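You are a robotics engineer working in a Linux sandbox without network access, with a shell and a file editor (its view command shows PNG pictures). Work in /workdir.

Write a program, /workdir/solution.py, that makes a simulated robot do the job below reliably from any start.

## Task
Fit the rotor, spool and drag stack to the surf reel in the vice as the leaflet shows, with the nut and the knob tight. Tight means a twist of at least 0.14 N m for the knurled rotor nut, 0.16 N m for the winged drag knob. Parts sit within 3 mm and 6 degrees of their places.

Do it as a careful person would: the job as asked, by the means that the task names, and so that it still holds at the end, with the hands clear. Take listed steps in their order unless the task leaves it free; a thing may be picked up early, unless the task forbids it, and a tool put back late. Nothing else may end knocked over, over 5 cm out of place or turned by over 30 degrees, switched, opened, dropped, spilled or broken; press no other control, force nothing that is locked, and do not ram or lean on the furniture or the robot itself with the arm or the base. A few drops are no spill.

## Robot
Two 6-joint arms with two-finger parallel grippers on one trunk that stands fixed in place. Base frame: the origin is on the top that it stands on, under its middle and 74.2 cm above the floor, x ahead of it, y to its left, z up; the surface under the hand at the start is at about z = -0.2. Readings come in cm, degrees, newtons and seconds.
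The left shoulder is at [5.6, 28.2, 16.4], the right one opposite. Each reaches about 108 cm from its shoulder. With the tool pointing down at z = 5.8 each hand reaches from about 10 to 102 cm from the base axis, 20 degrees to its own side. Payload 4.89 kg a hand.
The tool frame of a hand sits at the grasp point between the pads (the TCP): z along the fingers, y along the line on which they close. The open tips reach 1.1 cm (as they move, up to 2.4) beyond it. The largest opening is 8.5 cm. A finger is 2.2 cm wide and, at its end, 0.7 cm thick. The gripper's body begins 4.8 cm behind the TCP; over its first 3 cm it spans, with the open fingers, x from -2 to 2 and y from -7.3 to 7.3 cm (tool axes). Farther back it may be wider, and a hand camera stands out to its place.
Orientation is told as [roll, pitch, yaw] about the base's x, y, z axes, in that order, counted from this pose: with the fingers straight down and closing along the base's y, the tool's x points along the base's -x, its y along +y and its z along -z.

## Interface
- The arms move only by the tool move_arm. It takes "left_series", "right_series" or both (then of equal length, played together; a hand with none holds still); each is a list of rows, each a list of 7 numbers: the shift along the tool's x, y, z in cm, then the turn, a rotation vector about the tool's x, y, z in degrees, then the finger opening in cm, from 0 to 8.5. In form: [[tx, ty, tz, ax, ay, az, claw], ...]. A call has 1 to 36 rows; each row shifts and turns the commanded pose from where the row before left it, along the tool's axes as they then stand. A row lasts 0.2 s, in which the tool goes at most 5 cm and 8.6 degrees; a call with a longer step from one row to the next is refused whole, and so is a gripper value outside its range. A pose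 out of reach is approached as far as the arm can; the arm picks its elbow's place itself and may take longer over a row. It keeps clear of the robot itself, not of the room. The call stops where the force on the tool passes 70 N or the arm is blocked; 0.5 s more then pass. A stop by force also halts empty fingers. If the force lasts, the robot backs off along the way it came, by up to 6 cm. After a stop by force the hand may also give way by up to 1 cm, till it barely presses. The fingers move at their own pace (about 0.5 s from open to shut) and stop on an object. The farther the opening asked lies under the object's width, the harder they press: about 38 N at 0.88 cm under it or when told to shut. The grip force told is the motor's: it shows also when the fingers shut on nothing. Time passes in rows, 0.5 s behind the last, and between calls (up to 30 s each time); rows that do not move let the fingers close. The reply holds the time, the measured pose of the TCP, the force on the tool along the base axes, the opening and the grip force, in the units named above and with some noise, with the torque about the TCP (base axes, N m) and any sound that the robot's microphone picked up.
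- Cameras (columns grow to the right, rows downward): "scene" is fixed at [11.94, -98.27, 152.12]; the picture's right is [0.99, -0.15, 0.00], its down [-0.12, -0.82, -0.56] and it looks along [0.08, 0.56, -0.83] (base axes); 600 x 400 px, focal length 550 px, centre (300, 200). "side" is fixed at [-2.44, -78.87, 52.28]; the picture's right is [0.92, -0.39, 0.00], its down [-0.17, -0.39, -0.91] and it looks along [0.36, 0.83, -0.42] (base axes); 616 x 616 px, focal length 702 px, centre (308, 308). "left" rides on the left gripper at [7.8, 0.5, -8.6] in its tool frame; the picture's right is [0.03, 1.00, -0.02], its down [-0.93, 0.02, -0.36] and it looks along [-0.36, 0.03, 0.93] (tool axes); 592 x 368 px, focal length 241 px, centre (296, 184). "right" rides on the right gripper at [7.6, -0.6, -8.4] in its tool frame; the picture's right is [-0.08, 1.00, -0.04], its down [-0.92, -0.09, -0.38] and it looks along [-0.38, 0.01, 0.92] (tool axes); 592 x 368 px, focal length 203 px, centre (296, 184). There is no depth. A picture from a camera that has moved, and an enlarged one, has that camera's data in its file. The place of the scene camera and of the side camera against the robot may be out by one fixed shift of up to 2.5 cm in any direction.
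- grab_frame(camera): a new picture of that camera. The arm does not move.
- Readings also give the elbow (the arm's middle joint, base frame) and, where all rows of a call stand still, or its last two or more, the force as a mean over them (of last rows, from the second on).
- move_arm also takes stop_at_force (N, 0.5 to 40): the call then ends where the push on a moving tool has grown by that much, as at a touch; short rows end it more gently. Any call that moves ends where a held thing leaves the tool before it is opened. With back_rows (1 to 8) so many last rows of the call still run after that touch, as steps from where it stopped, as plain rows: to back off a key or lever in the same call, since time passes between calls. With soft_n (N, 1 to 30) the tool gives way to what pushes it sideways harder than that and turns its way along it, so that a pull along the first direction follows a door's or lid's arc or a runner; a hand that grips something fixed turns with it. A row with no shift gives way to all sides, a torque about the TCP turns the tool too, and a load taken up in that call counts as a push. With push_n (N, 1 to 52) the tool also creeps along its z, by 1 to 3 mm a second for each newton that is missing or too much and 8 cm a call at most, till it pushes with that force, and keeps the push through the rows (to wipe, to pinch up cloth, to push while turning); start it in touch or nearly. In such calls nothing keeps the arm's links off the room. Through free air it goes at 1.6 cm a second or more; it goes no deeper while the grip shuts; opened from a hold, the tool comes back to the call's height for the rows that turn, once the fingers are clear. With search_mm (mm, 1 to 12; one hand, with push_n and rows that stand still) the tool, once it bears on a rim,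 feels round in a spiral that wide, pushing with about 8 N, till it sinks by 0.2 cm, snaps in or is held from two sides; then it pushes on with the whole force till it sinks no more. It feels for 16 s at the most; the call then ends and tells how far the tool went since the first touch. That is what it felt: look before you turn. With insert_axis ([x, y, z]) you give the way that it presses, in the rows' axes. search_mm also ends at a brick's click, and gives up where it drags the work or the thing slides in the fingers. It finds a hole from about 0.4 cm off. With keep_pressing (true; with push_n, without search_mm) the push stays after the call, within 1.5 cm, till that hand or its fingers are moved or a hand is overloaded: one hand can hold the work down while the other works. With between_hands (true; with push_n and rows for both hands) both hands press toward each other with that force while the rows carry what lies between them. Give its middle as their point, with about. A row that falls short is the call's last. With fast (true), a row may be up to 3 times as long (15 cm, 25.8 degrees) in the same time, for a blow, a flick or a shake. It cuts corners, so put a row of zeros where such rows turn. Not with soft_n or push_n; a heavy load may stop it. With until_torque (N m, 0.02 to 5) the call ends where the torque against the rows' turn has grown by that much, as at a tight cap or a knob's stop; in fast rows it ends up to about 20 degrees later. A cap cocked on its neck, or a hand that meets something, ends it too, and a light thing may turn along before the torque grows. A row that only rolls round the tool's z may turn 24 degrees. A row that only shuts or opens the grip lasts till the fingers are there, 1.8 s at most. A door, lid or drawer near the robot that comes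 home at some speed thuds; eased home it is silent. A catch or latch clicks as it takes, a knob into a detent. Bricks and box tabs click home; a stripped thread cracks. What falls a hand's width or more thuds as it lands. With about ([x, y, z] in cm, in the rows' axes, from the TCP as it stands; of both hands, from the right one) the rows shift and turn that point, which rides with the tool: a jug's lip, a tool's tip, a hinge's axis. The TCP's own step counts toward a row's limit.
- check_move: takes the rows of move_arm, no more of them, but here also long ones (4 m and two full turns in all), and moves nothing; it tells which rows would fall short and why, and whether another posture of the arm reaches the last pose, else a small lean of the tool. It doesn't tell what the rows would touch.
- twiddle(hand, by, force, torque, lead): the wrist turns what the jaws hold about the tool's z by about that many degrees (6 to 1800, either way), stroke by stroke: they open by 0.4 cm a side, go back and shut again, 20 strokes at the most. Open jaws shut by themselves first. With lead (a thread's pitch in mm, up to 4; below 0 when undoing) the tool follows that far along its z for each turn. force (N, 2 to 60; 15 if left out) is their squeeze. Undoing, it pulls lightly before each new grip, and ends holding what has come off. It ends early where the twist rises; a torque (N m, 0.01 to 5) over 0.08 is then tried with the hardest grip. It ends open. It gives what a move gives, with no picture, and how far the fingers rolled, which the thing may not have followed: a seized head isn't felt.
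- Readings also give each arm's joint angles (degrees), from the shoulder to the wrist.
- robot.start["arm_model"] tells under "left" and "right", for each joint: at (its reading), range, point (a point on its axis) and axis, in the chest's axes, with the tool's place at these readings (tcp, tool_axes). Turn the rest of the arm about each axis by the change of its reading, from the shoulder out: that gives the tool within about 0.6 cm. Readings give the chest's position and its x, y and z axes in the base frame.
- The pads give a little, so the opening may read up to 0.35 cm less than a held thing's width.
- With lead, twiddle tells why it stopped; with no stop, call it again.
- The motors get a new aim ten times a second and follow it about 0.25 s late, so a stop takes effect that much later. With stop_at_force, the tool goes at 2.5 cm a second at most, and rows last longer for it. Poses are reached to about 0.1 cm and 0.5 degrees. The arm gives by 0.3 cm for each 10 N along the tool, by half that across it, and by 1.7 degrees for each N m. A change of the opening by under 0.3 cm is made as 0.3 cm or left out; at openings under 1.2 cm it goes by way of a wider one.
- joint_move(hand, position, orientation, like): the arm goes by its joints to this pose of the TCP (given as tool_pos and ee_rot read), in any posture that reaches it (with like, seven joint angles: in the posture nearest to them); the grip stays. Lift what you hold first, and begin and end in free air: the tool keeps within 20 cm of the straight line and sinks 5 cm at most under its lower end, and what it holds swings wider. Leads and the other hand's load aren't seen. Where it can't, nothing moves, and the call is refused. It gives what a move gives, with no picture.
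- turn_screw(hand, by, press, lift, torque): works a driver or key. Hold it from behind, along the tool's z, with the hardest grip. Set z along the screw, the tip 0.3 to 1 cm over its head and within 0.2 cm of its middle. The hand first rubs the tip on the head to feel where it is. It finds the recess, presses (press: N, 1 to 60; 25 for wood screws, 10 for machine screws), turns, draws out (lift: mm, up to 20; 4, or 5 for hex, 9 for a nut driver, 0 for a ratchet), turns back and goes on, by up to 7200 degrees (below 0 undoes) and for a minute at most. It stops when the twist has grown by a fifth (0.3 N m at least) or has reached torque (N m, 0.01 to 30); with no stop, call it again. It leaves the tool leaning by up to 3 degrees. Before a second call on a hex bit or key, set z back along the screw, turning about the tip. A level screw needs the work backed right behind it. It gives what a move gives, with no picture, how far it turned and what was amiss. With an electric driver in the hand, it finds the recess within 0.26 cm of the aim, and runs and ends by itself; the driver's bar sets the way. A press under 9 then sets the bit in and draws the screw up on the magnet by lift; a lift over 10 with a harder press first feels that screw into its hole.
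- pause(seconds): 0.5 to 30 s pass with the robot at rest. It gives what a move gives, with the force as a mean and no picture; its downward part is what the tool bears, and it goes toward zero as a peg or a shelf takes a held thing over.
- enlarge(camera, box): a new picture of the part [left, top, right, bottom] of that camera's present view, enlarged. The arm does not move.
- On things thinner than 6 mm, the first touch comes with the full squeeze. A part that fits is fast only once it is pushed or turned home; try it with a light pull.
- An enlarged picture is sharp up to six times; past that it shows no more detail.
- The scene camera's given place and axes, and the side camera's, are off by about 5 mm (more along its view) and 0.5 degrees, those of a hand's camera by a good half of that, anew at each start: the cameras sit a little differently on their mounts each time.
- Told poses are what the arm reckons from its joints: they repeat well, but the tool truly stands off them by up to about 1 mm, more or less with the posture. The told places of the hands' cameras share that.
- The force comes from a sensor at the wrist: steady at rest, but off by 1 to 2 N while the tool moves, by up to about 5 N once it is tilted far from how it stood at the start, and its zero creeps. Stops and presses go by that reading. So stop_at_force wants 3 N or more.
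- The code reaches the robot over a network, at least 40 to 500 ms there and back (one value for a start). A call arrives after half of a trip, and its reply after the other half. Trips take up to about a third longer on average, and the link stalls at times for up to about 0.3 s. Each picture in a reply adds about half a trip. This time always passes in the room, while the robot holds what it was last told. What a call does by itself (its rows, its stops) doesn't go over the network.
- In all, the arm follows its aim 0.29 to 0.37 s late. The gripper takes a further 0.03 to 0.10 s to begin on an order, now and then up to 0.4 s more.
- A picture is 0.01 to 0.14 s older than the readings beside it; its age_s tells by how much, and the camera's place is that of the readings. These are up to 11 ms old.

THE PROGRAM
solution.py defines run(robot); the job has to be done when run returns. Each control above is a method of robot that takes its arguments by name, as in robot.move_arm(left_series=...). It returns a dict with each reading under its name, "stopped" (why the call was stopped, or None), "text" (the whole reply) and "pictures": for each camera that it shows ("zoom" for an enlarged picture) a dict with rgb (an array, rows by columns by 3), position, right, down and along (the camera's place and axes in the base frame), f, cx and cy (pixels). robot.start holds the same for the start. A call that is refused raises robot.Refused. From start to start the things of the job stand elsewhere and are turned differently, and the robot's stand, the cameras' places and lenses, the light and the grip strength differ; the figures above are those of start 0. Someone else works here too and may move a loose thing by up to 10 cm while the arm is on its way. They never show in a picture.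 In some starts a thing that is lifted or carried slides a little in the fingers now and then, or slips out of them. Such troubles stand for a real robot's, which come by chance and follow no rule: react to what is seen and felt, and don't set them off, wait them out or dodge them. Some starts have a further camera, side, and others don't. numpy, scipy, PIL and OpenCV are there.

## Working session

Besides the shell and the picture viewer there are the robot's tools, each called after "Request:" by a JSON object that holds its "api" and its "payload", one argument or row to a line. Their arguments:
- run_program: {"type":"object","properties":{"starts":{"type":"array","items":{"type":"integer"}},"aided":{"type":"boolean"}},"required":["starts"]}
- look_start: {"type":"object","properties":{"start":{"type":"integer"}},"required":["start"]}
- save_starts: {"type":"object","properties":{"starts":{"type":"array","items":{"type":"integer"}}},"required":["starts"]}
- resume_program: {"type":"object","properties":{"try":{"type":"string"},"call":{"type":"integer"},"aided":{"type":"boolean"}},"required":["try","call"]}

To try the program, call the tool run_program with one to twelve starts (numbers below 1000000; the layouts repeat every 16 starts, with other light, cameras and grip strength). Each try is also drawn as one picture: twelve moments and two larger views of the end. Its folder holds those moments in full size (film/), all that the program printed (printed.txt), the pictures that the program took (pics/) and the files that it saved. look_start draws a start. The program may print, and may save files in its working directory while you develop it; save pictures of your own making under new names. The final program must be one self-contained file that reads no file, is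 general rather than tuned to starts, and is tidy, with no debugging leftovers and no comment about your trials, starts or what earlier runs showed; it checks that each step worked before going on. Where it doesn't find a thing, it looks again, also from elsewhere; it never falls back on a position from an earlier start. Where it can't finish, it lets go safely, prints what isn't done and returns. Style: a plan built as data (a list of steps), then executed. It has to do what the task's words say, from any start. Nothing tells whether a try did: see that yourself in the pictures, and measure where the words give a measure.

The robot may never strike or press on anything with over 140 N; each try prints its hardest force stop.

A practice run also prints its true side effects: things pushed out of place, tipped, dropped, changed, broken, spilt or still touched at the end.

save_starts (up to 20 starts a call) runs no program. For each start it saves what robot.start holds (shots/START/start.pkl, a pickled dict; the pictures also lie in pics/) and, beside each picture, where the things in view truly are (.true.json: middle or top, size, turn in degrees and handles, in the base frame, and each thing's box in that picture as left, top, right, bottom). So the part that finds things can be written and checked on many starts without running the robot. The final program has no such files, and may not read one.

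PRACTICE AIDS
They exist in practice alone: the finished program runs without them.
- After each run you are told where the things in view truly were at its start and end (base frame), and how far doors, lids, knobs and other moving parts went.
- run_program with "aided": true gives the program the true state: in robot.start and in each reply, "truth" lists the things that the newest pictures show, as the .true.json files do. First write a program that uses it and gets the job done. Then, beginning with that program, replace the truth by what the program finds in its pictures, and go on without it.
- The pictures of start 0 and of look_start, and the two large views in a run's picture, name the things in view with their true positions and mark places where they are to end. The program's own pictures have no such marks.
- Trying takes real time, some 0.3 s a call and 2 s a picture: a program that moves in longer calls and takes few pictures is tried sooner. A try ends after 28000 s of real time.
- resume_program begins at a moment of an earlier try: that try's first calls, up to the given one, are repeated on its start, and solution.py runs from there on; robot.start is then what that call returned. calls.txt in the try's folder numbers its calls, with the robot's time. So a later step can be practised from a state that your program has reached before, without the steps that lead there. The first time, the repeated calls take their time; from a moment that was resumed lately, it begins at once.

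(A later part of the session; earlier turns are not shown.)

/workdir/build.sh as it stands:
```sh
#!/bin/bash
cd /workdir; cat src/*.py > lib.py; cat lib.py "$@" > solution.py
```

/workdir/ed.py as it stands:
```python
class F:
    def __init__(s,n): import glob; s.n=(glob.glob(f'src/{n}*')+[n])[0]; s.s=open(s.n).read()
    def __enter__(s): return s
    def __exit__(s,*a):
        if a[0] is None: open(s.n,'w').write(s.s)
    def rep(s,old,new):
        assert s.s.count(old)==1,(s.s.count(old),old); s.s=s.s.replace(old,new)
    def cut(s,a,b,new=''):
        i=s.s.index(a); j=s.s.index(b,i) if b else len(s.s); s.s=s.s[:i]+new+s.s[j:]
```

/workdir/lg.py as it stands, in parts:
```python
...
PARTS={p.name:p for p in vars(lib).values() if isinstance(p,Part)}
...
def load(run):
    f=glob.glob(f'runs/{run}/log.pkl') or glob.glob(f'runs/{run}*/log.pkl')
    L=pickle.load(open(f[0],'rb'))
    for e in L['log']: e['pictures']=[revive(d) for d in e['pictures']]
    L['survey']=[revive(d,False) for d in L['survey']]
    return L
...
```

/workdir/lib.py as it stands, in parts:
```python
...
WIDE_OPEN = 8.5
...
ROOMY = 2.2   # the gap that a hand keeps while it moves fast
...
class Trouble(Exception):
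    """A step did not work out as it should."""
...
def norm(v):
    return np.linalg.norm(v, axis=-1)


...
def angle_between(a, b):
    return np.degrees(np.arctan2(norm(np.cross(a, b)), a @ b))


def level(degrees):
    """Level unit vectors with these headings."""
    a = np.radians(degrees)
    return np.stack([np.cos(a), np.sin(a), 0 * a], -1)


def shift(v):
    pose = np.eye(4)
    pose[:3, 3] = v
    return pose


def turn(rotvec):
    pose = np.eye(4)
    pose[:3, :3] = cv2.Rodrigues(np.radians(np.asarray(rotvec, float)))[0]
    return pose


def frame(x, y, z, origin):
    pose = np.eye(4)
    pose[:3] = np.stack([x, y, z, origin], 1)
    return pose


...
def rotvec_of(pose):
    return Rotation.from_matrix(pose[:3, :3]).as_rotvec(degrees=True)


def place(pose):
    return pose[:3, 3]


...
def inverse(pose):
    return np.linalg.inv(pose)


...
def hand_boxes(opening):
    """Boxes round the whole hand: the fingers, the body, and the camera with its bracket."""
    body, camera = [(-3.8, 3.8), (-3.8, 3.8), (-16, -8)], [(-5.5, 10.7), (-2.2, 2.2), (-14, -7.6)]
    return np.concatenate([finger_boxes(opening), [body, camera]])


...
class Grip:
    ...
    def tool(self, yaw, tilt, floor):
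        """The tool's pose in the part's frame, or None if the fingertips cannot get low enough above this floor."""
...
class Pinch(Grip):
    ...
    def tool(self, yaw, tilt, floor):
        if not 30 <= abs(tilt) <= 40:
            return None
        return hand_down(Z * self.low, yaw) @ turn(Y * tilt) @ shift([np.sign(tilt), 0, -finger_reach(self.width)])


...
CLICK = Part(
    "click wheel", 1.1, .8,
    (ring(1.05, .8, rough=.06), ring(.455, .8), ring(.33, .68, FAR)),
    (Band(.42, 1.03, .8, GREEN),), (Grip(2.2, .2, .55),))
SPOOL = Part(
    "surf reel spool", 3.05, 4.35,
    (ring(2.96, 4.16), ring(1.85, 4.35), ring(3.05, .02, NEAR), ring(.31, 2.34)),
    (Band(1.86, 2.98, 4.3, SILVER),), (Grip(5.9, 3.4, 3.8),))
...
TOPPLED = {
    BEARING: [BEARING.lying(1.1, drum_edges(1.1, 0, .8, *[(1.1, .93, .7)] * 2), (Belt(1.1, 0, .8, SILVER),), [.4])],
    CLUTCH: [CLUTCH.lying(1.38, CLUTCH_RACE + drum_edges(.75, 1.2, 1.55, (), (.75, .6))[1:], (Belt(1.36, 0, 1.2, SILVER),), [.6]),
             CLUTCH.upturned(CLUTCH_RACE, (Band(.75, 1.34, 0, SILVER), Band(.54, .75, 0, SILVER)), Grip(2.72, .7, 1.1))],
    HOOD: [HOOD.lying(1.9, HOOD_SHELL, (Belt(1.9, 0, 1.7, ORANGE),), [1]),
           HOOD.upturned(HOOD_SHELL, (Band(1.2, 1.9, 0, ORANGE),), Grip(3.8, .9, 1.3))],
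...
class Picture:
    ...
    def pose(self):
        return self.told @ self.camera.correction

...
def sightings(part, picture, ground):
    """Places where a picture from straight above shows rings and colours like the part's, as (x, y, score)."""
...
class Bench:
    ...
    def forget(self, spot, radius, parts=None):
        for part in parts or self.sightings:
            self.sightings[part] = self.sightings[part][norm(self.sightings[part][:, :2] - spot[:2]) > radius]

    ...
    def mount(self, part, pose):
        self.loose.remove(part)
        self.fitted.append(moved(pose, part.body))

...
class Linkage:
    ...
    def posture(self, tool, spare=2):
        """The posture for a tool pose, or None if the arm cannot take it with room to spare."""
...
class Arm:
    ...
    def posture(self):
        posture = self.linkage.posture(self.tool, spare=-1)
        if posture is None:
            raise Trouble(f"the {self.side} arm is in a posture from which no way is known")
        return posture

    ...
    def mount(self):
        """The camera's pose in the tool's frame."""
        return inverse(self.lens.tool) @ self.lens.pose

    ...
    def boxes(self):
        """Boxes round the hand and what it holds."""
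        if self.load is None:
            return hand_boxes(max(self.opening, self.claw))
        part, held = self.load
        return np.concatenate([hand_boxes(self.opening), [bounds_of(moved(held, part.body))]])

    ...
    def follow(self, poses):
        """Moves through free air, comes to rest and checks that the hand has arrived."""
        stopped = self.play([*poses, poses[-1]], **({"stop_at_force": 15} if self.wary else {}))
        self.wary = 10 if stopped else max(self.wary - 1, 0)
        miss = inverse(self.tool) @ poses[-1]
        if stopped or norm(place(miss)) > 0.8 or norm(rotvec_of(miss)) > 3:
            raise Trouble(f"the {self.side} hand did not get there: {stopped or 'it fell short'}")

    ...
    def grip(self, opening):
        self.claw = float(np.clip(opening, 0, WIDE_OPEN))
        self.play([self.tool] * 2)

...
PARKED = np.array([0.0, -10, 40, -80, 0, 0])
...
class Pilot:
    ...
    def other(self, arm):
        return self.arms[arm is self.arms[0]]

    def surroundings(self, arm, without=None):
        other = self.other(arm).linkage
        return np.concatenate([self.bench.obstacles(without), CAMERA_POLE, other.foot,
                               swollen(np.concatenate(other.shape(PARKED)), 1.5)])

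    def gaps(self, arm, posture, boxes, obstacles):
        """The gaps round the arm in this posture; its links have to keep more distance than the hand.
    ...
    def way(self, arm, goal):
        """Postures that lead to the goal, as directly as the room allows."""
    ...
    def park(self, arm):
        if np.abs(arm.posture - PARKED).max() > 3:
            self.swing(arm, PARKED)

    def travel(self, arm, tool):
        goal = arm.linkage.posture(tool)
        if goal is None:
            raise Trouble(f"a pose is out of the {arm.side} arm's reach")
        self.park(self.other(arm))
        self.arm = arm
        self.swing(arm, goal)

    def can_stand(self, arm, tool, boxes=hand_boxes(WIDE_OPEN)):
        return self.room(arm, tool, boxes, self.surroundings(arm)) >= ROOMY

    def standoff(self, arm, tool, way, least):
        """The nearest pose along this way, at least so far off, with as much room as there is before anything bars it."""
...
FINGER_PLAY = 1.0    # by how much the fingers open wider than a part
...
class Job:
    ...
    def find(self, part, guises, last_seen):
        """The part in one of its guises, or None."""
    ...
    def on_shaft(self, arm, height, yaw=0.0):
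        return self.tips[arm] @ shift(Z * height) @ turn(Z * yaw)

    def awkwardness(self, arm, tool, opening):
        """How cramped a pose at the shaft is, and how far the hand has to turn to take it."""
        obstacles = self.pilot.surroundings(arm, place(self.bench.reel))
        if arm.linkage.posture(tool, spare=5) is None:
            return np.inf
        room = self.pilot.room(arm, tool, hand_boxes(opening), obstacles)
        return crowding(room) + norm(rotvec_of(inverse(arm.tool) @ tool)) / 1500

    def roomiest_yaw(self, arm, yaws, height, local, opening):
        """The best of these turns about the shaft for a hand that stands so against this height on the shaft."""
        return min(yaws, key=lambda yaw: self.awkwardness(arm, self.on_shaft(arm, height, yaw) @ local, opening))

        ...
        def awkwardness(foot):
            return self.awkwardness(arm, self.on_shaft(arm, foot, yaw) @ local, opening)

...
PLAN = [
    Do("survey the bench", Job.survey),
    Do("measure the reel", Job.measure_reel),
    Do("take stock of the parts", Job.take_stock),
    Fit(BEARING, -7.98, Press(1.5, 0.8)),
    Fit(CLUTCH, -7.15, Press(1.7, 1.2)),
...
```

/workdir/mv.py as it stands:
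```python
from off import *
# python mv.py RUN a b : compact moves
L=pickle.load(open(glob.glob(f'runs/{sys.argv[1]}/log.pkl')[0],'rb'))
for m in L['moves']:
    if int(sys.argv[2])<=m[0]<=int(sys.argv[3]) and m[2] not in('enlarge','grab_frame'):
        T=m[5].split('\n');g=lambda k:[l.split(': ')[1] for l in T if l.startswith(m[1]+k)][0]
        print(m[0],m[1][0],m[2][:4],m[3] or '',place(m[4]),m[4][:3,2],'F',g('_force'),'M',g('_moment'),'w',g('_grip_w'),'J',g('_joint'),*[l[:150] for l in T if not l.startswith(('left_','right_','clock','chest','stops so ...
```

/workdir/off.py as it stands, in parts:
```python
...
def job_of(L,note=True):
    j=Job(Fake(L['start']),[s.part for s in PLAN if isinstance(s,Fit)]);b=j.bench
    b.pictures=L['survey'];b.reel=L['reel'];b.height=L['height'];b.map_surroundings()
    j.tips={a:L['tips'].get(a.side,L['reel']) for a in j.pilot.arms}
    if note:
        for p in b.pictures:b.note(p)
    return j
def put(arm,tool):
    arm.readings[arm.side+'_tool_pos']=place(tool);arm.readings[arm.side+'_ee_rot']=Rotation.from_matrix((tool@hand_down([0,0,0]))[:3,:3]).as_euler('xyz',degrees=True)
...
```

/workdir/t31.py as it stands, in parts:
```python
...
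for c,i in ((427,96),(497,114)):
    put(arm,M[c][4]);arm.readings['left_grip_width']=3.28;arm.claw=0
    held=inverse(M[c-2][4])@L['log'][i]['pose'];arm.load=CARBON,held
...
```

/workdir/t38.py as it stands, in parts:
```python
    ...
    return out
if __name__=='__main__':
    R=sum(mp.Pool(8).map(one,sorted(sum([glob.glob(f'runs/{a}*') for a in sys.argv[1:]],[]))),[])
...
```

View /workdir/runs/040_start158/film.png

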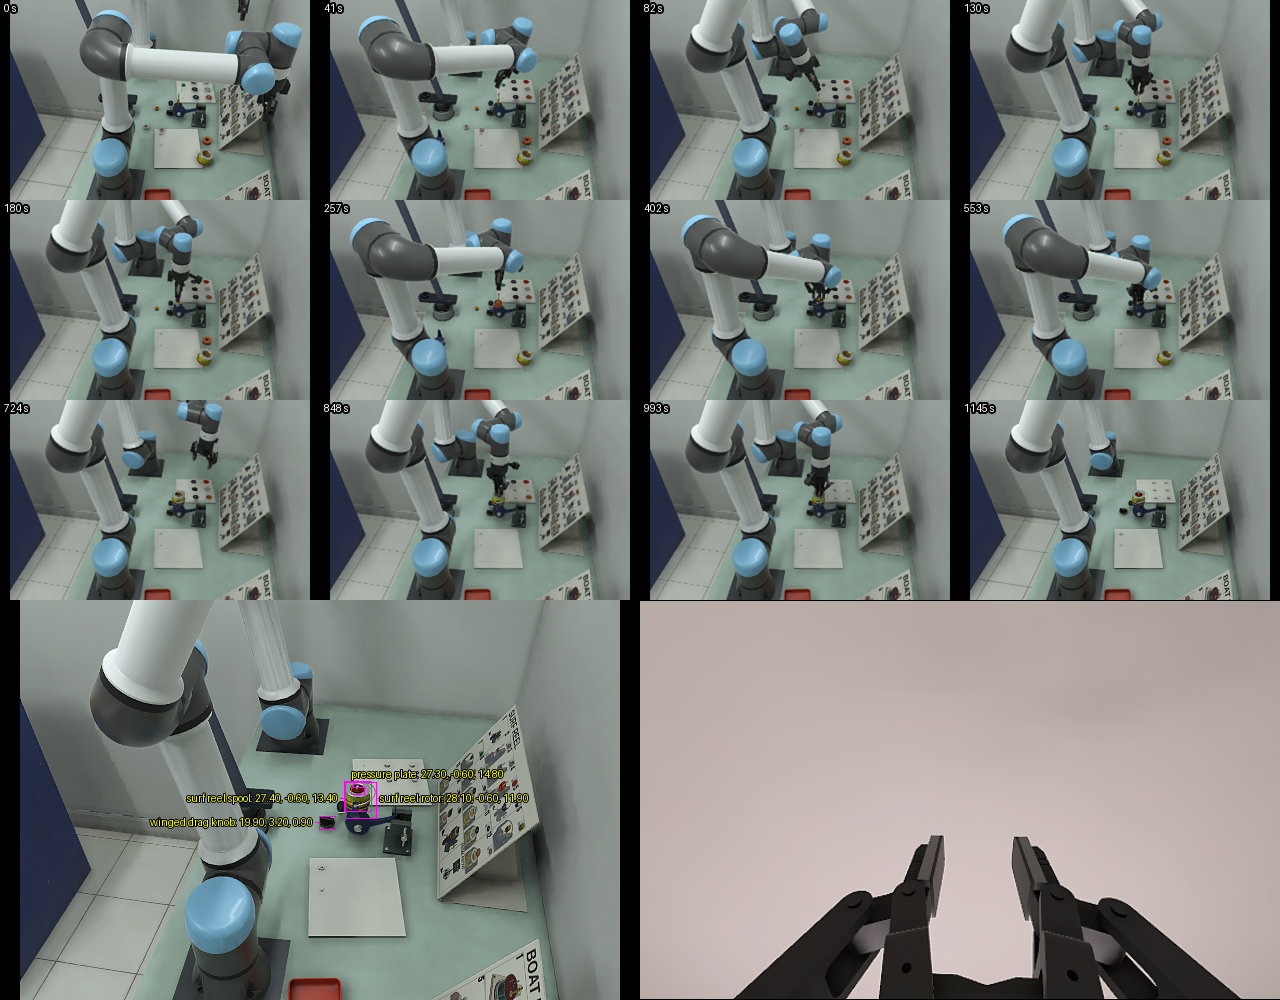

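```bash
cd /workdir && cat mkres.py | head -40; grep -B3 "no clear way" runs/040_start15[27]/printed.txt | cut -c1-200; cat > t46.py <<'E'
from off import *
import time
def state(run,call,upto):
    L=load(run);j=job_of(L);b=j.bench
    for a in j.pilot.arms: put(a,a.linkage.tool(PARKED))
    for e in L['log']:
        if e['tag']=='gripped' and PARTS[e['part']] in [s.part for s in PLAN[:upto] if isinstance(s,Fit)]: b.forget(place(e['pose']),PARTS[e['part']].radius+.7)
    for s in PLAN[:upto]:
        if isinstance(s,Fit): b.mount(s.part,b.reel@shift(Z*s.seat))
    m=[m for m in L['moves'] if m[0]==call][0];arm=j.pilot.arms[m[1]=='right'];put(arm,m[4]);j.pilot.arm=arm
    return L,j,arm
if __name__=='__main__':
    L,j,arm=state('040_start158',525,17);arm.claw=0;arm.readings['left_grip_width']=0
    o=j.pilot.surroundings(arm)
    for d in np.arange(0,20,1.5):
        p=arm.linkage.posture(arm.tool@shift(-Z*d));print(d,p,j.pilot.gaps(arm,p,arm.boxes(),o),j.pilot.gaps(arm,p,hand_boxes(8.5),o)[1:3])
E
python t46.py
```

```text
# python mkres.py RUN_startN first_step [last_step] -> x_resume.py (build: ./build.sh x_resume.py [exp.py] x_trace.py)
from off import *
import base64,zlib
L=load(sys.argv[1]);first=int(sys.argv[2]);last=int(sys.argv[3]) if len(sys.argv)>3 else 99
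j=job_of(L);b=j.bench
done=[s for s in PLAN[:first] if isinstance(s,Fit)]
left={}
for s in done: left[s.part.name]=left.get(s.part.name,0)+1
for e in L['log']:
    if e['tag']=='gripped' and e['part'] in left: b.forget(place(e['pose']),PARTS[e['part']].radius+.7)
corr={}
for e,side in zip([e for e in L['log'] if e['tag']=='gauge'],('right','left')): corr[side]=e['pictures'][0].camera.correction
st={k:v for k,v in L['start'].items() if k not in('pictures','truth','text')}
st['pictures']={s:dict(L['start']['pictures'][s],rgb=np.zeros_like(L['start']['pictures'][s]['rgb'])) for s in('left','right')}
S=dict(start=st,reel=b.reel,height=b.height,walls=b.walls,backdrop=b.backdrop.astype(np.float32),bare=b.bare,sightings={p.name:v for p,v in b.sightings.items()},tips=L['tips'],corr=corr)
open('x_resume.py','w').write(f'''

import pickle, base64, zlib
_S = pickle.loads(zlib.decompress(base64.b85decode({base64.b85encode(zlib.compress(pickle.dumps(S)))!r})))
_FULL = PLAN; PLAN = PLAN[{first}:{last}+1]
class _R:
    def __init__(s, robot): s._r = robot; s.start = _S["start"]
    def __getattr__(s, k): return getattr(s._r, k)
_init0 = Job.__init__
def _resumed(self, robot, parts):
    _init0(self, _R(robot), [s.part for s in _FULL if isinstance(s, Fit)])
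    b = self.bench
    for k in ("reel", "height", "walls", "backdrop", "bare"): setattr(b, k, _S[k])
    b.backdrop = b.backdrop.astype(float)
    b.sightings = {{p: _S["sightings"][p.name] for p in b.sightings}}
    for a in self.pilot.arms:
        a.camera.correction = _S["corr"][a.side]; self.tips[a] = _S["tips"][a.side]
    for s in _FULL[:{first}]:
        if isinstance(s, Fit): self.yaws[s.part] = 0; b.mount(s.part, b.reel @ shift(Z * s.seat))
    self.pilot.arm.readings.update(robot.pause(seconds=0.5))
    self.pilot.arm = max(self.pilot.arms, key=lambda a: np.abs(a.posture - PARKED).max())
Job.__init__ = _resumed
''')
runs/040_start152/printed.txt-  [65 c309 t595] grasp cost=2.2 side=left tilt=30.0 swing=None kind=Grip
runs/040_start152/printed.txt-  [66 c314 t613] hover support=0.9 colour=0.99 d=[-0.02 -0.04  0.06] at [35.82  7.14  0.05] tilt 33.9 yaw -0.1 TRUE [35.8, 7.4] -0.8 tilt 32 yaw -15.0
runs/040_start152/printed.txt-  [67 c316 t617] gripped w=2.2 F=[ 0.4 -0.4 -0.7] g=40.0
runs/040_start152/printed.txt:Trying again: the left arm has no clear way.
--
runs/040_start157/printed.txt-  [96 c402 t746] inspect support=0.7 colour=0.96 foot=-0.06 stance=92.0 at [34.78 28.21 -0.49] tilt 0.4 yaw -23.5 TRUE [34.7, 28.2] -1.6 tilt 92 yaw 66.0
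runs/040_start157/printed.txt-  [97 c402 t746] inspect support=0.54 colour=0.64 foot=-0.06 stance=180.0 at [36.22 29.05 -0.5 ] tilt 25.5 yaw 6.3 TRUE [34.7, 28.2] -1.6 tilt 92 yaw 66.0
runs/040_start157/printed.txt-  [98 c402 t746] grasp cost=10.27 side=left tilt=50.0 swing=0 kind=Dab
runs/040_start157/printed.txt:Trying again: the left arm has no clear way.
0.0 [-74.49  28.76 149.24 -34.1   38.64 136.97] [-0.68  0.82  4.    4.    1.4   3.  ] [0.82 4.  ]
1.5 [-76.3   25.66 149.84 -32.87  39.64 135.03] [0.29 0.38 4.   4.   1.9  3.  ] [0.06 4.  ]
3.0 [-78.16  22.44 150.3  -31.54  40.63 132.97] [1.26 0.11 4.   4.   1.97 3.  ] [-0.03  4.  ]
4.5 [-80.06  19.13 150.6  -30.11  41.61 130.79] [2.23 0.11 4.   4.   1.98 3.  ] [-0.03  4.  ]
6.0 [-82.01  15.76 150.74 -28.58  42.57 128.5 ] [3.2  0.11 4.   4.   1.99 3.  ] [-0.07  3.94]
7.5 [-84.    12.38 150.7  -26.93  43.49 126.09] [4.17 0.42 4.   4.   2.01 3.  ] [-0.05  3.71]
9.0 [-86.03   9.02 150.49 -25.18  44.38 123.56] [5.14 0.88 4.   4.   2.14 3.  ] [0.24 3.49]
10.5 [-88.09   5.74 150.1  -23.31  45.23 120.92] [6.11 0.88 4.   4.   2.38 3.  ] [-0.18  3.29]
12.0 [-90.17   2.58 149.53 -21.35  46.02 118.17] [7.07 0.88 3.98 4.   2.66 3.  ] [-0.19  3.12]
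13.5 [-92.27  -0.4  148.78 -19.28  46.75 115.31] [7.07 0.88 3.83 4.   3.02 3.  ] [-0.22  2.99]
15.0 [-94.38  -3.16 147.85 -17.12  47.41 112.37] [7.07 0.89 3.71 4.   3.47 3.  ] [-0.28  2.9 ]
16.5 [-96.5   -5.67 146.75 -14.88  47.99 109.34] [7.07 0.94 3.63 4.   3.94 3.  ] [-0.33  2.85]
18.0 [-98.62  -7.92 145.5  -12.57  48.5  106.24] [7.07 1.09 3.59 4.   4.   3.  ] [-0.33  2.86]
19.5 [-100.74   -9.87  144.09  -10.21   48.92  103.1 ] [7.07 1.24 3.53 4.   4.   2.1 ] [-0.2   2.91]
```

```bash
cd /workdir && python - <<'E'
from ed import F
with F('f') as f:
    f.cut('''    def way(self, arm, goal):''','''    def park(''','''    def way(self, arm, goal):
        """Postures that lead to the goal, as directly as the room allows."""
        obstacles, boxes, start, goal = self.surroundings(arm), arm.boxes(), tuple(arm.posture), tuple(goal)
        ends = [(end, np.maximum(self.gaps(arm, end, boxes, obstacles), least) - 0.3)
                for end, least in ((start, -np.inf), (goal, 0))]

        def roomy(posture, margin):
            """A gap that is narrow at an end may stay so, except that the hand has to get away from things."""
            allowed = np.min([gaps + (np.arange(6) < 2) * 0.15 * length([posture, end]) for end, gaps in ends], axis=0)
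            return np.all(self.gaps(arm, posture, boxes, obstacles) >= np.minimum(allowed, margin))

        def detours(posture, far):
            tool = arm.linkage.tool(posture)
            steps = [Z * 0, Z * 7, -7 * tool[:3, 2], Z * 15, -15 * tool[:3, 2], Z * 26]
            steps += [Z * rise + 0.7 * rise * level(side) for rise in far for side in range(0, 360, 60)]
            return [tuple(p) for step in steps if (p := arm.linkage.posture(shift(step) @ tool, spare=0)) is not None]

        def length(stops):
            return norm(np.diff([place(arm.linkage.tool(stop)) for stop in stops], axis=0)).sum()

        @cache
        def clear(a, b, margin=ROOMY / 3):
            count = int(max(length([a, b]) / 2.5, np.abs(np.subtract(a, b)).max() / 8) * ROOMY / margin) + 2
            return all(roomy(posture, margin) for posture in np.linspace(a, b, count)[1:])

        for margin, far in ((ROOMY, ()), (ROOMY, (10, 18)), (ROOMY / 2, (10, 18))):
            ways = [(start, a, b, goal) for a in detours(start, far) for b in detours(goal, far)]
            for stops in sorted(ways, key=length):
                if all(clear(*stops[first:first + 2], margin) for first in (0, 2, 1)):
                    return np.array(stops)
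        if (stops := winding_way(arm.linkage, start, goal, clear)) is None:
            raise Trouble(f"the {arm.side} arm has no clear way")
        arm.wary += 1
        return np.array(stops)

    def swing(self, arm, goal):
        poses = []
        for a, b in itertools.pairwise(self.way(arm, goal)):
            if np.abs(a - b).max() > 0.05:
                steps = [inverse(p) @ q for p, q in itertools.pairwise(map(arm.linkage.tool, np.linspace(a, b, 21)))]
                count = int(20 * max(max(norm(place(step)) / 4.3, norm(rotvec_of(step)) / 7.6) for step in steps)) + 1
                poses += [arm.linkage.tool(p) for p in [*np.linspace(a, b, count + 1)[1:], b]]
        if poses:
            arm.follow(poses[:-1])

''')
    f.rep('''class Pilot:''','''def winding_way(linkage, start, goal, clear):
    """A way through a narrow place, by two trees of postures that grow at random until they can be joined; or None."""
    dice = np.random.default_rng(0)
    trees = [[start]], [[goal]]
    for side in 400 * [0, 1]:
        branch = trees[side][dice.integers(len(trees[side]), size=2).max()]
        tool = shift(dice.normal(Z * 3, 5)) @ linkage.tool(branch[-1]) @ turn(dice.normal(0, 12, 3))
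        if (twig := linkage.posture(tool, spare=0)) is not None and clear(branch[-1], tuple(twig)):
            root = next(index for index, stop in enumerate(branch) if clear(stop, tuple(twig)))
            trees[side].append([*branch[:root + 1], tuple(twig)])
            if clear(trees[1 - side][-1][-1], tuple(twig)):
                return trees[0][-1] + trees[1][-1][::-1]
    return None


class Pilot:''')
    f.rep('''    def travel(self, arm, tool):
        goal = arm.linkage.posture(tool)
        if goal is None:
            raise Trouble(f"a pose is out of the {arm.side} arm's reach")
        self.park(self.other(arm))
        self.arm = arm
        self.swing(arm, goal)
''','''    def travel(self, arm, tool, opening=None):
        """Takes the hand to this pose. It gets this opening on the way, or at the end if it starts from a narrow place."""
        goal = arm.linkage.posture(tool)
        if goal is None:
            raise Trouble(f"a pose is out of the {arm.side} arm's reach")
        self.park(self.other(arm))
        self.arm = arm
        if opening and self.gaps(arm, arm.posture, hand_boxes(opening), self.surroundings(arm))[1:3].min() > 1:
            arm.claw = opening
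        self.swing(arm, goal)
        if opening and arm.claw != opening:
            arm.grip(opening)
''')
    f.rep('''                    arm.claw = WIDE_OPEN
                    self.travel(arm, tool)''','''                    self.travel(arm, tool, WIDE_OPEN)''')
    f.rep('''        arm.claw = WIDE_OPEN
        self.travel(arm, tool)''','''        self.travel(arm, tool, WIDE_OPEN)''')
with F('g') as f:
    f.rep('''        arm.claw = grasp.opening
        self.pilot.travel(arm, self.pilot.standoff(arm, hover, -tool[:3, 2], 5))''','''        self.pilot.travel(arm, self.pilot.standoff(arm, hover, -tool[:3, 2], 5), grasp.opening)''')
    f.rep('''        arm.claw = opening
        self.pilot.travel(arm, above)''','''        self.pilot.travel(arm, above, opening)''')
    f.rep('''            apart = arm.claw = part.grips[0].width + FINGER_PLAY
            self.pilot.travel(arm, self.pilot.standoff(arm, turns[0] @ hold, Z, 5))''','''            apart = part.grips[0].width + FINGER_PLAY
            self.pilot.travel(arm, self.pilot.standoff(arm, turns[0] @ hold, Z, 5), apart)''')
    f.rep('''        arm.claw = apart
        self.pilot.travel(arm, self.pilot.standoff(arm, tool, Z, 3))''','''        self.pilot.travel(arm, self.pilot.standoff(arm, tool, Z, 3), apart)''')
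E
./build.sh x_trace.py; cat > t47.py <<'E'
from t46 import *
import lib
_w=lib.winding_way
def ww(*a):
    t=time.time();r=_w(*a);print(' [wind',r and len(r),'%.1fs]'%(time.time()-t),end='');return r
lib.winding_way=ww
def go(j,arm,tool,tag):
    t=time.time()
    try: w=j.pilot.way(arm,arm.linkage.posture(tool));print(tag,len(w),'%.1fs'%(time.time()-t),[place(arm.linkage.tool(p)).round().tolist() for p in w[1:-1]] if arm.wary else '')
    except Trouble as e: print(tag,e,'%.1fs'%(time.time()-t))
    arm.wary=0
L,j,arm=state('040_start158',526,17)
for claw in(0,8.5):
    arm.claw=claw;arm.readings['left_grip_width']=0
    for x,y in((7,7),(18,8),(36,26)):
        tool=frame(Y,X,-Z,np.array([x,y,48.]))@inverse(arm.mount)
        if j.pilot.can_stand(arm,tool): go(j,arm,tool,f'158 {claw} {x},{y}')
L,j,arm=state('040_start152',318,9);e=L['log'][65];arm.load=CLICK,inverse(e['values']['_local']);arm.readings['left_grip_width']=2.2;j.bench.forget(place(e['pose']),2)
print(place(arm.tool),j.pilot.gaps(arm,arm.posture,arm.boxes(),j.pilot.surroundings(arm)))
step=PLAN[9];yaw=j.roomiest_yaw(arm,range(0,360,15),step.seat,e['values']['_local'],3.2);tool=j.on_shaft(arm,3,yaw)@e['values']['_local']
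print(j.pilot.gaps(arm,arm.linkage.posture(tool),arm.boxes(),j.pilot.surroundings(arm)));go(j,arm,tool,'152')
L,j,arm=state('040_start157',401,10);e=L['log'][98];tool=e['pose']@e['values']['_local'];j.bench.sightings[SPOOL]=np.empty((0,3))
so=j.pilot.standoff(arm,tool@shift(-Z*.55),-tool[:3,2],5);print(place(so),j.pilot.gaps(arm,arm.linkage.posture(so),arm.boxes(),j.pilot.surroundings(arm)));go(j,arm,so,'157')
E
python t47.py
```

```text
 [wind 4 4.6s]158 0 7,7 4 5.7s [[4.0, 11.0, 16.0], [16.0, 12.0, 40.0]]
 [wind 4 6.0s]158 0 18,8 4 7.1s [[14.0, 14.0, 12.0], [39.0, 7.0, 49.0]]
 [wind 4 5.2s]158 0 36,26 4 6.3s [[14.0, 14.0, 12.0], [38.0, 36.0, 46.0]]
 [wind 4 1.7s]158 8.5 7,7 4 2.7s [[17.0, 4.0, 17.0], [-0.0, 13.0, 69.0]]
 [wind 4 1.7s]158 8.5 18,8 4 2.8s [[17.0, 4.0, 17.0], [11.0, 14.0, 69.0]]
 [wind 4 1.4s]158 8.5 36,26 4 2.5s [[17.0, 4.0, 17.0], [29.0, 25.0, 58.0]]
[37.97 10.13 11.37] [5.75 2.46 4.   4.   4.   3.  ]
[7.38 2.1  4.   4.   4.   3.  ]
152 4 0.1s 
[31.04 24.24 11.74] [7.25 4.   2.64 4.   4.   3.  ]
 [wind 4 0.7s]157 4 16.7s [[38.0, 21.0, 31.0], [41.0, 33.0, 21.0]]
```

```bash
cd /workdir && python mv.py 040_start152 316 326 | cut -c1-150; cat > t48.py <<'E'
from t46 import *
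L,j,arm=state('040_start152',318,9);e=L['log'][65]
m=[m for m in L['moves'] if m[0]==316][0]
arm.load=CLICK,inverse(m[4])@e['pose'];arm.readings['left_grip_width']=2.2;j.bench.forget(place(e['pose']),1.8);held=arm.load[1]
o=j.pilot.surroundings(arm);step=PLAN[9]
for yaw in sorted(range(0,360,15),key=lambda y:j.awkwardness(arm,j.on_shaft(arm,step.seat,y)@inverse(held),3.2))[:5]:
    tool=j.on_shaft(arm,3,yaw)@inverse(held);arm.wary=0
    w=j.pilot.way(arm,arm.linkage.posture(tool));print(yaw,j.awkwardness(arm,j.on_shaft(arm,step.seat,yaw)@inverse(held),3.2),arm.linkage.posture(tool),j.pilot.gaps(arm,arm.linkage.posture(tool),arm.boxes(),o),arm.wary)
E
python t48.py
```

```text
316 l move  [35.96  8.11  2.5 ] [-0.22 -0.2  -0.95] F [0.4, -0.4, -0.7] M [0.05, 0.07, -0.02] w 2.2 J [22.4, 13.2, 0.0, 128.6, 134.0, 74.4, -26.5]
317 l move  [35.95  8.28  2.78] [-0.22 -0.2  -0.95] F [-0.1, -0.6, -0.9] M [0.07, 0.0, -0.03] w 2.2 J [22.2, 12.7, 0.0, 128.7, 133.4, 74.4, -26.8]
318 l move  [37.97 10.13 11.37] [-0.22 -0.2  -0.95] F [-0.5, -0.5, -1.1] M [0.03, -0.04, -0.04] w 2.2 J [19.0, 3.3, 0.0, 122.3, 116.8, 74.9, -30.0]
319 l move  [38.07  9.92 12.55] [-0.22 -0.2  -0.95] F [-0.3, -0.4, -1.4] M [0.02, 0.01, -0.02] w 2.2 J [19.2, 2.5, 0.0, 121.1, 114.9, 74.9, -29.8]
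320 l move {'stop_at_force': 4.5} [35.98  8.08  3.49] [-0.22 -0.2  -0.95] F [0.0, -1.0, -0.8] M [0.12, 0.02, -0.03] w 2.2 J [22.4, 11.9, 0.0, 128.1, 1
321 l move {'stop_at_force': 4.5} [35.97  8.08  2.6 ] [-0.23 -0.19 -0.96] F [-0.2, -0.5, -0.7] M [0.04, -0.01, 0.01] w 2.2 J [22.7, 13.2, 0.0, 128.3, 
322 l move  [35.97  8.08  2.59] [-0.23 -0.19 -0.96] F [-0.2, -0.8, -0.9] M [0.07, 0.0, 0.01] w 2.72 J [22.7, 13.2, 0.0, 128.3, 133.4, 74.9, -26.2]
323 l move  [35.97  8.08  2.59] [-0.23 -0.19 -0.96] F [-0.2, -1.0, -0.7] M [0.11, 0.01, 0.0] w 3.24 J [22.7, 13.2, 0.0, 128.3, 133.4, 74.9, -26.2]
324 l move  [36.32  8.38  4.18] [-0.23 -0.19 -0.96] F [0.0, -1.2, -1.4] M [0.12, 0.04, -0.06] w 3.24 J [22.2, 11.2, 0.0, 127.3, 130.2, 74.9, -26.7]
325 l move  [37.95  9.78 11.39] [-0.23 -0.19 -0.96] F [-0.1, -1.2, -1.3] M [0.13, 0.02, -0.04] w 3.24 J [19.7, 3.7, 0.0, 121.8, 116.7, 75.3, -29.2]
326 l move  [40.43  9.08 36.55] [-0.5  -0.01 -0.86] F [1.0, -1.4, -0.8] M [0.14, 0.19, -0.1] w 8.51 J [21.4, 10.1, 0.0, 74.0, 56.0, 78.8, 14.0]
285 1.8989492203347764 [-55.95  12.33  95.01  21.65  21.18  42.59] [7.38 2.11 2.61 4.   4.   3.  ] 0
330 1.920901414046531 [-47.29  16.11  88.29  29.55   5.     9.03] [7.38 2.11 4.   4.   4.   3.  ] 0
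315 2.0087376586129277 [-50.45  15.77  89.07  28.11  10.73  19.5 ] [7.38 2.11 4.   4.   4.   3.  ] 0
345 2.0088677473523084 [-44.01  15.47  89.04  29.92  -0.82  -1.15] [7.38 2.11 4.   4.   4.   3.  ] 0
90 2.021998963250881 [-27.1   -8.86 122.66   0.15 -29.93 -89.42] [7.38 2.11 4.   4.   4.   3.  ] 0
```

```bash
cd /workdir && cat >> t48.py <<'E'
print(angle_between(-Z,held[:3,2]), e['values']['tilt'])
for yaw in range(0,360,15):
    tool=j.on_shaft(arm,3,yaw)@inverse(held);arm.wary=0;p=arm.linkage.posture(tool)
    if p is None: continue
    try: j.pilot.way(arm,p);r=arm.wary
    except Trouble: r='NO'
    if r: print(yaw,round(j.awkwardness(arm,j.on_shaft(arm,step.seat,yaw)@inverse(held),3.2),2),p,j.pilot.gaps(arm,p,arm.boxes(),o),r)
E
python t48.py | tail -n +6; python - <<'E'
import os;os.chdir('/workdir')
from off import *
L=load('040_start152')
for m in L['moves']:
    if 316<=m[0]<=319: print(m[0],m[1],m[2],place(m[4]))
print([ (i,e['tag']) for i,e in enumerate(L['log']) if 60<i<75])
E
```

```text
29.930407837141725 29.999999999999993
135 2.06 [ -33.85  -15.65  134.44  -24.25  -18.1  -145.13] [ 7.38  2.11  4.    4.    4.   -0.58] 1
150 2.06 [ -39.14  -15.05  135.2   -28.67   -8.97 -163.8 ] [ 7.38  2.11  4.    4.    4.   -0.94] 1
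316 left move_arm [35.96  8.11  2.5 ]
317 left move_arm [35.95  8.28  2.78]
318 left move_arm [37.97 10.13 11.37]
319 left move_arm [38.07  9.92 12.55]
[(61, 'twist'), (62, 'pressed'), (63, 'aligned'), (64, 'inspect'), (65, 'grasp'), (66, 'hover'), (67, 'gripped'), (68, 'inspect'), (69, 'inspect'), (70, 'grasp'), (71, 'hover'), (72, 'gripped'), (73, 'held'), (74, 'down')]
```

```bash
cd /workdir && python - <<'E'
from ed import F
with F('f') as f:
    f.rep('''        if (stops := winding_way(arm.linkage, start, goal, clear)) is None:''','''        if not (stops := roomy(goal, 0) and winding_way(arm.linkage, start, goal, clear)):''')
with F('g') as f:
    f.rep('''        """The best of these turns about the shaft for a hand that stands so against this height on the shaft."""
        return min(yaws, key=lambda yaw: self.awkwardness(arm, self.on_shaft(arm, height, yaw) @ local, opening))''',
'''        """The best of these turns about the shaft for a hand that comes down it, posed so, as far as this height."""
        return min(yaws, key=lambda yaw: sum(self.awkwardness(arm, self.on_shaft(arm, stop, yaw) @ local, opening)
                                             for stop in (3, height)))''')
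    f.rep('''            if attempt or not found:
                found = self.find(part, [part, *TOPPLED.get(part, [])], last_seen)
            if not found:''','''            if attempt or not found:
                found = self.find(part, guises, last_seen) or self.find(part, guises, last_seen)
            if not found:''')
    f.rep('''        found = self.find(part, [part], last_seen)
''','''        guises, found = [part, *TOPPLED.get(part, [])], self.find(part, [part], last_seen)
''')
E
sed -n 150,325p src/c_vision.py
```

```text
def correlate(image, kernel):
    image, kernel = np.atleast_3d(image, kernel.astype(np.float32))
    return sum(cv2.filter2D(image[..., i], -1, kernel[..., i], borderType=cv2.BORDER_CONSTANT)
               for i in range(image.shape[2]))


def slide_onto(part, pose, shifts, pictures):
    """Picks the shift of a guessed pose by which its outline lies best on the edges. Returns score and pose."""
    middle = carry(pose @ part.stance, part.edges[0].points.mean(0))
    scores = 0
    for picture in pictures:
        points, normals, _ = outline(part, pose, picture)
        offsets = np.round((picture.project(carry(pose, points)) - picture.project(middle)) / COARSE).astype(int)
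        half = np.abs(offsets).max()
        kernel = np.zeros((2 * half + 1, 2 * half + 1, 2))
        np.add.at(kernel, (offsets[:, 1] + half, offsets[:, 0] + half), doubled(normals) / len(points))
        scores += lookup(correlate(picture.coarse_edges, kernel), picture.project(middle + shifts) / COARSE)
    return scores.max(), shift(shifts.reshape(-1, 3)[scores.argmax()]) @ pose


def match_edges(part, pose, picture, reach):
    """Pairs the outline with the edges next to it. Returns a pose's misfits and the count of points tried."""
    points, normals, play = outline(part, pose, picture)
    pixels = picture.project(carry(pose, points))
    steps = np.arange(-16, 16.1, 0.5)
    lines = pixels[:, None] + normals[:, None] * steps[:, None]
    profiles = lookup(picture.colours, np.clip(lines, 1, picture.size - 1))
    slope = norm(ndimage.gaussian_filter1d(profiles, 2.0, axis=1, order=1))
    contrast = slope / (profiles.mean(2) + 20)
    crest = (slope >= np.roll(slope, 1, 1)) & (slope > np.roll(slope, -1, 1)) & (contrast > max(0.006, 1.7 * picture.grain))
    merit = crest * np.sqrt(contrast) * np.exp(-0.5 * (steps / (reach * play[:, None])) ** 2)
    index = merit[:, 1:-1].argmax(1) + 1
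    rows = np.arange(len(points))
    before, at, after = (slope[rows, index + i] for i in (-1, 0, 1))
    offset = steps[index] + 0.25 * np.clip((after - before) / (2 * at - before - after + 1e-9), -1, 1)
    shown = picture.shows(pixels)
    found = (merit[rows, index] > 1e-3) & shown
    edges = pixels + normals * offset[:, None]

    def misfit(other):
        return (((picture.project(carry(other, points)) - edges) * normals).sum(1) / play)[found]
    return misfit, max(shown.sum(), len(points) / 3)


def tamed(misfits, scale):
    """Misfits with the large ones cut down, so that stray edges weigh little."""
    return scale * np.sign(misfits) * np.sqrt(np.log1p((misfits / scale) ** 2))


def refine(part, pose, pictures, belief=lambda pose: []):
    """Fits the outline to the edges. Returns the pose and the share of the outline that lies on edges."""
    for reach in (5, 3, 2, 2):
        matches = [match_edges(part, pose, picture, reach) for picture in pictures]

        def misfits(x):
            other = pose @ shift(x[:3]) @ turn(x[3:] * 20)
            return np.concatenate([tamed(misfit(other), reach / 2) for misfit, _ in matches] + [belief(other), x])
        x = least_squares(misfits, np.zeros(6), max_nfev=12).x
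        pose = pose @ shift(x[:3]) @ turn(x[3:] * 20)
    support = np.mean([np.sum(np.abs(misfit(pose)) < 1.5) / count for misfit, count in matches])
    return pose, support


def locate(part, guesses, shifts, pictures, belief=lambda pose: []):
    """Of the guesses, each with any of the shifts, the pose that the pictures bear out best, and its support."""
    slid = sorted((slide_onto(part, guess, shifts, pictures) for guess in guesses), key=lambda fit: -fit[0])
    return max((refine(part, pose, pictures, belief) for _, pose in slid[:4]), key=lambda fit: fit[1])


def best_turn(part, pose, yaws, pictures):
    """The pose turned about its z axis by that one of the angles with which the outline lies best on the edges."""
    def merit(turned):
        outlines = [(picture, *outline(part, turned, picture)) for picture in pictures]
        return sum(np.mean(lookup(picture.edges, picture.project(carry(turned, points))) * doubled(normals))
                   for picture, points, normals, _ in outlines)
    return max((pose @ turn(Z * yaw) for yaw in yaws), key=merit)


def hunt(part, spot, reach, pictures):
    """The pose of a part that stands or leans within reach of this spot, and its support."""
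    shifts = within(reach, reach, 1.1, step=0.08)
    leans = [np.eye(4)] + [turn(level(side) * tilt) for tilt in (13, 27) for side in range(0, 360, 45)]
    yaws = sorted(part.yaws, key=lambda yaw: -slide_onto(part, shift(spot) @ turn(Z * yaw), shifts, pictures)[0])
    best = locate(part, [shift(spot) @ lean @ turn(Z * yaw) for lean in leans for yaw in yaws[:3]], shifts, pictures)
    for step in (6, 3):
        if len(part.yaws) > 1:
            best = refine(part, best_turn(part, best[0], range(360), pictures), pictures)
        nudged = [best[0] @ turn(step * axis) for axis in (X, Y, -X, -Y)]
        best = max(best, locate(part, nudged, within(0.5, 0.5, 0.3), pictures), key=lambda fit: fit[1])
    return best


def within(*reach, step=0.07):
    """A lattice of shifts that go this far either way along x, y and z."""
    return grid(*(np.linspace(-r, r, 2 * int(r / step) + 1) for r in reach))


def near(expected, spread, axes=np.eye(4)):
    """The belief that a pose is as expected, give or take a spread along and about each of these axes."""
    def belief(pose):
        change = inverse(axes) @ pose @ inverse(expected) @ axes
        return np.r_[place(change), rotvec_of(change)] / spread
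    return belief


def likeness(part, pose, picture):
    """How well the colours at this pose are the part's, from 0 to 1."""
    pose = pose @ part.stance

    def share(band):
        pixels = picture.project(carry(pose, band.seen_from(carry(inverse(pose), place(picture.pose)))))
        shown = picture.shows(pixels)
        return np.sum(lookup(band.colour.likeness(picture.hsv), pixels) * shown) / (shown.sum() + 1)
    return np.prod([*map(share, part.bands)]) ** (1 / len(part.bands)) * np.prod([*map(share, part.telltales)])


def sightings(part, picture, ground):
    """Places where a picture from straight above shows rings and colours like the part's, as (x, y, score)."""
    depth = place(picture.pose)[2] - ground - part.bands[0].height
    scale = picture.f / depth
    half = int(max(band.outer for band in part.bands) * scale) + 2
    offsets = grid(*[np.arange(-half, half + 1.0)] * 2)[..., ::-1]
    radii = {radius for band in part.bands for radius in (band.inner, band.outer)}
    rings = sum(np.clip(1 - np.abs(norm(offsets) - radius * scale), 0, 1) / radius ** 0.5 for radius in radii)
    score = correlate(picture.edges, doubled(unit(offsets)) * rings[..., None] / rings.sum())
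    for band in part.bands:
        width = max((band.outer - band.inner) / 2, 0.8 / scale)
        area = np.clip(1 - np.abs(norm(offsets) / scale - (band.inner + band.outer) / 2) / width, 0, 1)
        share = correlate(band.colour.likeness(picture.hsv) * picture.unhidden, area / area.sum())
        score *= np.maximum(share, 0) ** (1 / len(part.bands))
    peaks = (score > 0.2) & (score == ndimage.maximum_filter(score, 2 * half))
    rays = picture.rays(np.argwhere(peaks)[:, ::-1] + 0.5)
    return np.c_[place(picture.pose)[:2] - rays[:, :2] / rays[:, 2:] * depth, score[peaks]]


def novelties(before, after, ground):
    """Places where something has turned up between two pictures from the same spot above, as (x, y, score)."""
    chart, pair = Chart(place(after.pose) - 34, place(after.pose) + 34, 0.15), (before, after)
    shown = ndimage.binary_erosion(np.all([p.from_above(p.unhidden, chart, ground) for p in pair], axis=0), iterations=3)
    flats = [np.log(p.from_above(cv2.GaussianBlur(p.colours, (0, 0), 1.0), chart, ground) / 160 + 0.1) for p in pair]
    old, new = (flat - cv2.GaussianBlur(flat, (0, 0), 8) for flat in flats * shown[..., None])
    change = new - np.clip(new, cv2.erode(old, None), cv2.dilate(old, None))
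    score = cv2.GaussianBlur(np.minimum(4 * np.minimum(norm(change), norm(new)), 1.2), (0, 0), 4)
    peaks = (score > 0.25) & (score == ndimage.maximum_filter(score, 31))
    return np.c_[chart.places(np.argwhere(peaks)), score[peaks]]


@dataclass
class Camera:
    """What is known of a hand's camera beyond the data that come with its pictures."""
    correction: np.ndarray = field(default_factory=lambda: np.eye(4))

    def calibrate(self, views, tip):
        """Finds the correction with which all views of the bare shaft agree. Returns the shaft's tip, or None."""
        guesses = [shift(tip + Z * rise) for rise in (-0.8, 0, 0.8)]
        upright = near(guesses[1], [2, 2, 1, 0.2, 0.2, 0.2], guesses[1])
        marks = np.outer([0, -7.6], Z)
        seen = [view.project(carry(locate(SHAFT, guesses, within(2, 2, 0, step=0.05), [view], upright)[0], marks))
                for view in views]
        misfits = [lambda pose: np.ravel([view.project(carry(pose, marks)) for view in views]) - np.ravel(seen)]

        def all_misfits(x):
            self.correction = shift(x[:3]) @ turn(x[3:6])
            return np.concatenate([misfit(shift(x[6:])) for misfit in misfits] + [x[:6] / 0.3])
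        x = np.r_[np.zeros(6), tip]
        for reach in (6, 3, 2.5, 2.5):
            x = least_squares(all_misfits, x, loss="soft_l1").x
            all_misfits(x)
            misfits = [match_edges(SHAFT, shift(x[6:]), view, reach)[0] for view in views]
        if np.mean(np.abs(all_misfits(x)) < 1.5) > 0.72:
            return x[6:]
        self.correction = np.eye(4)
        return None
```

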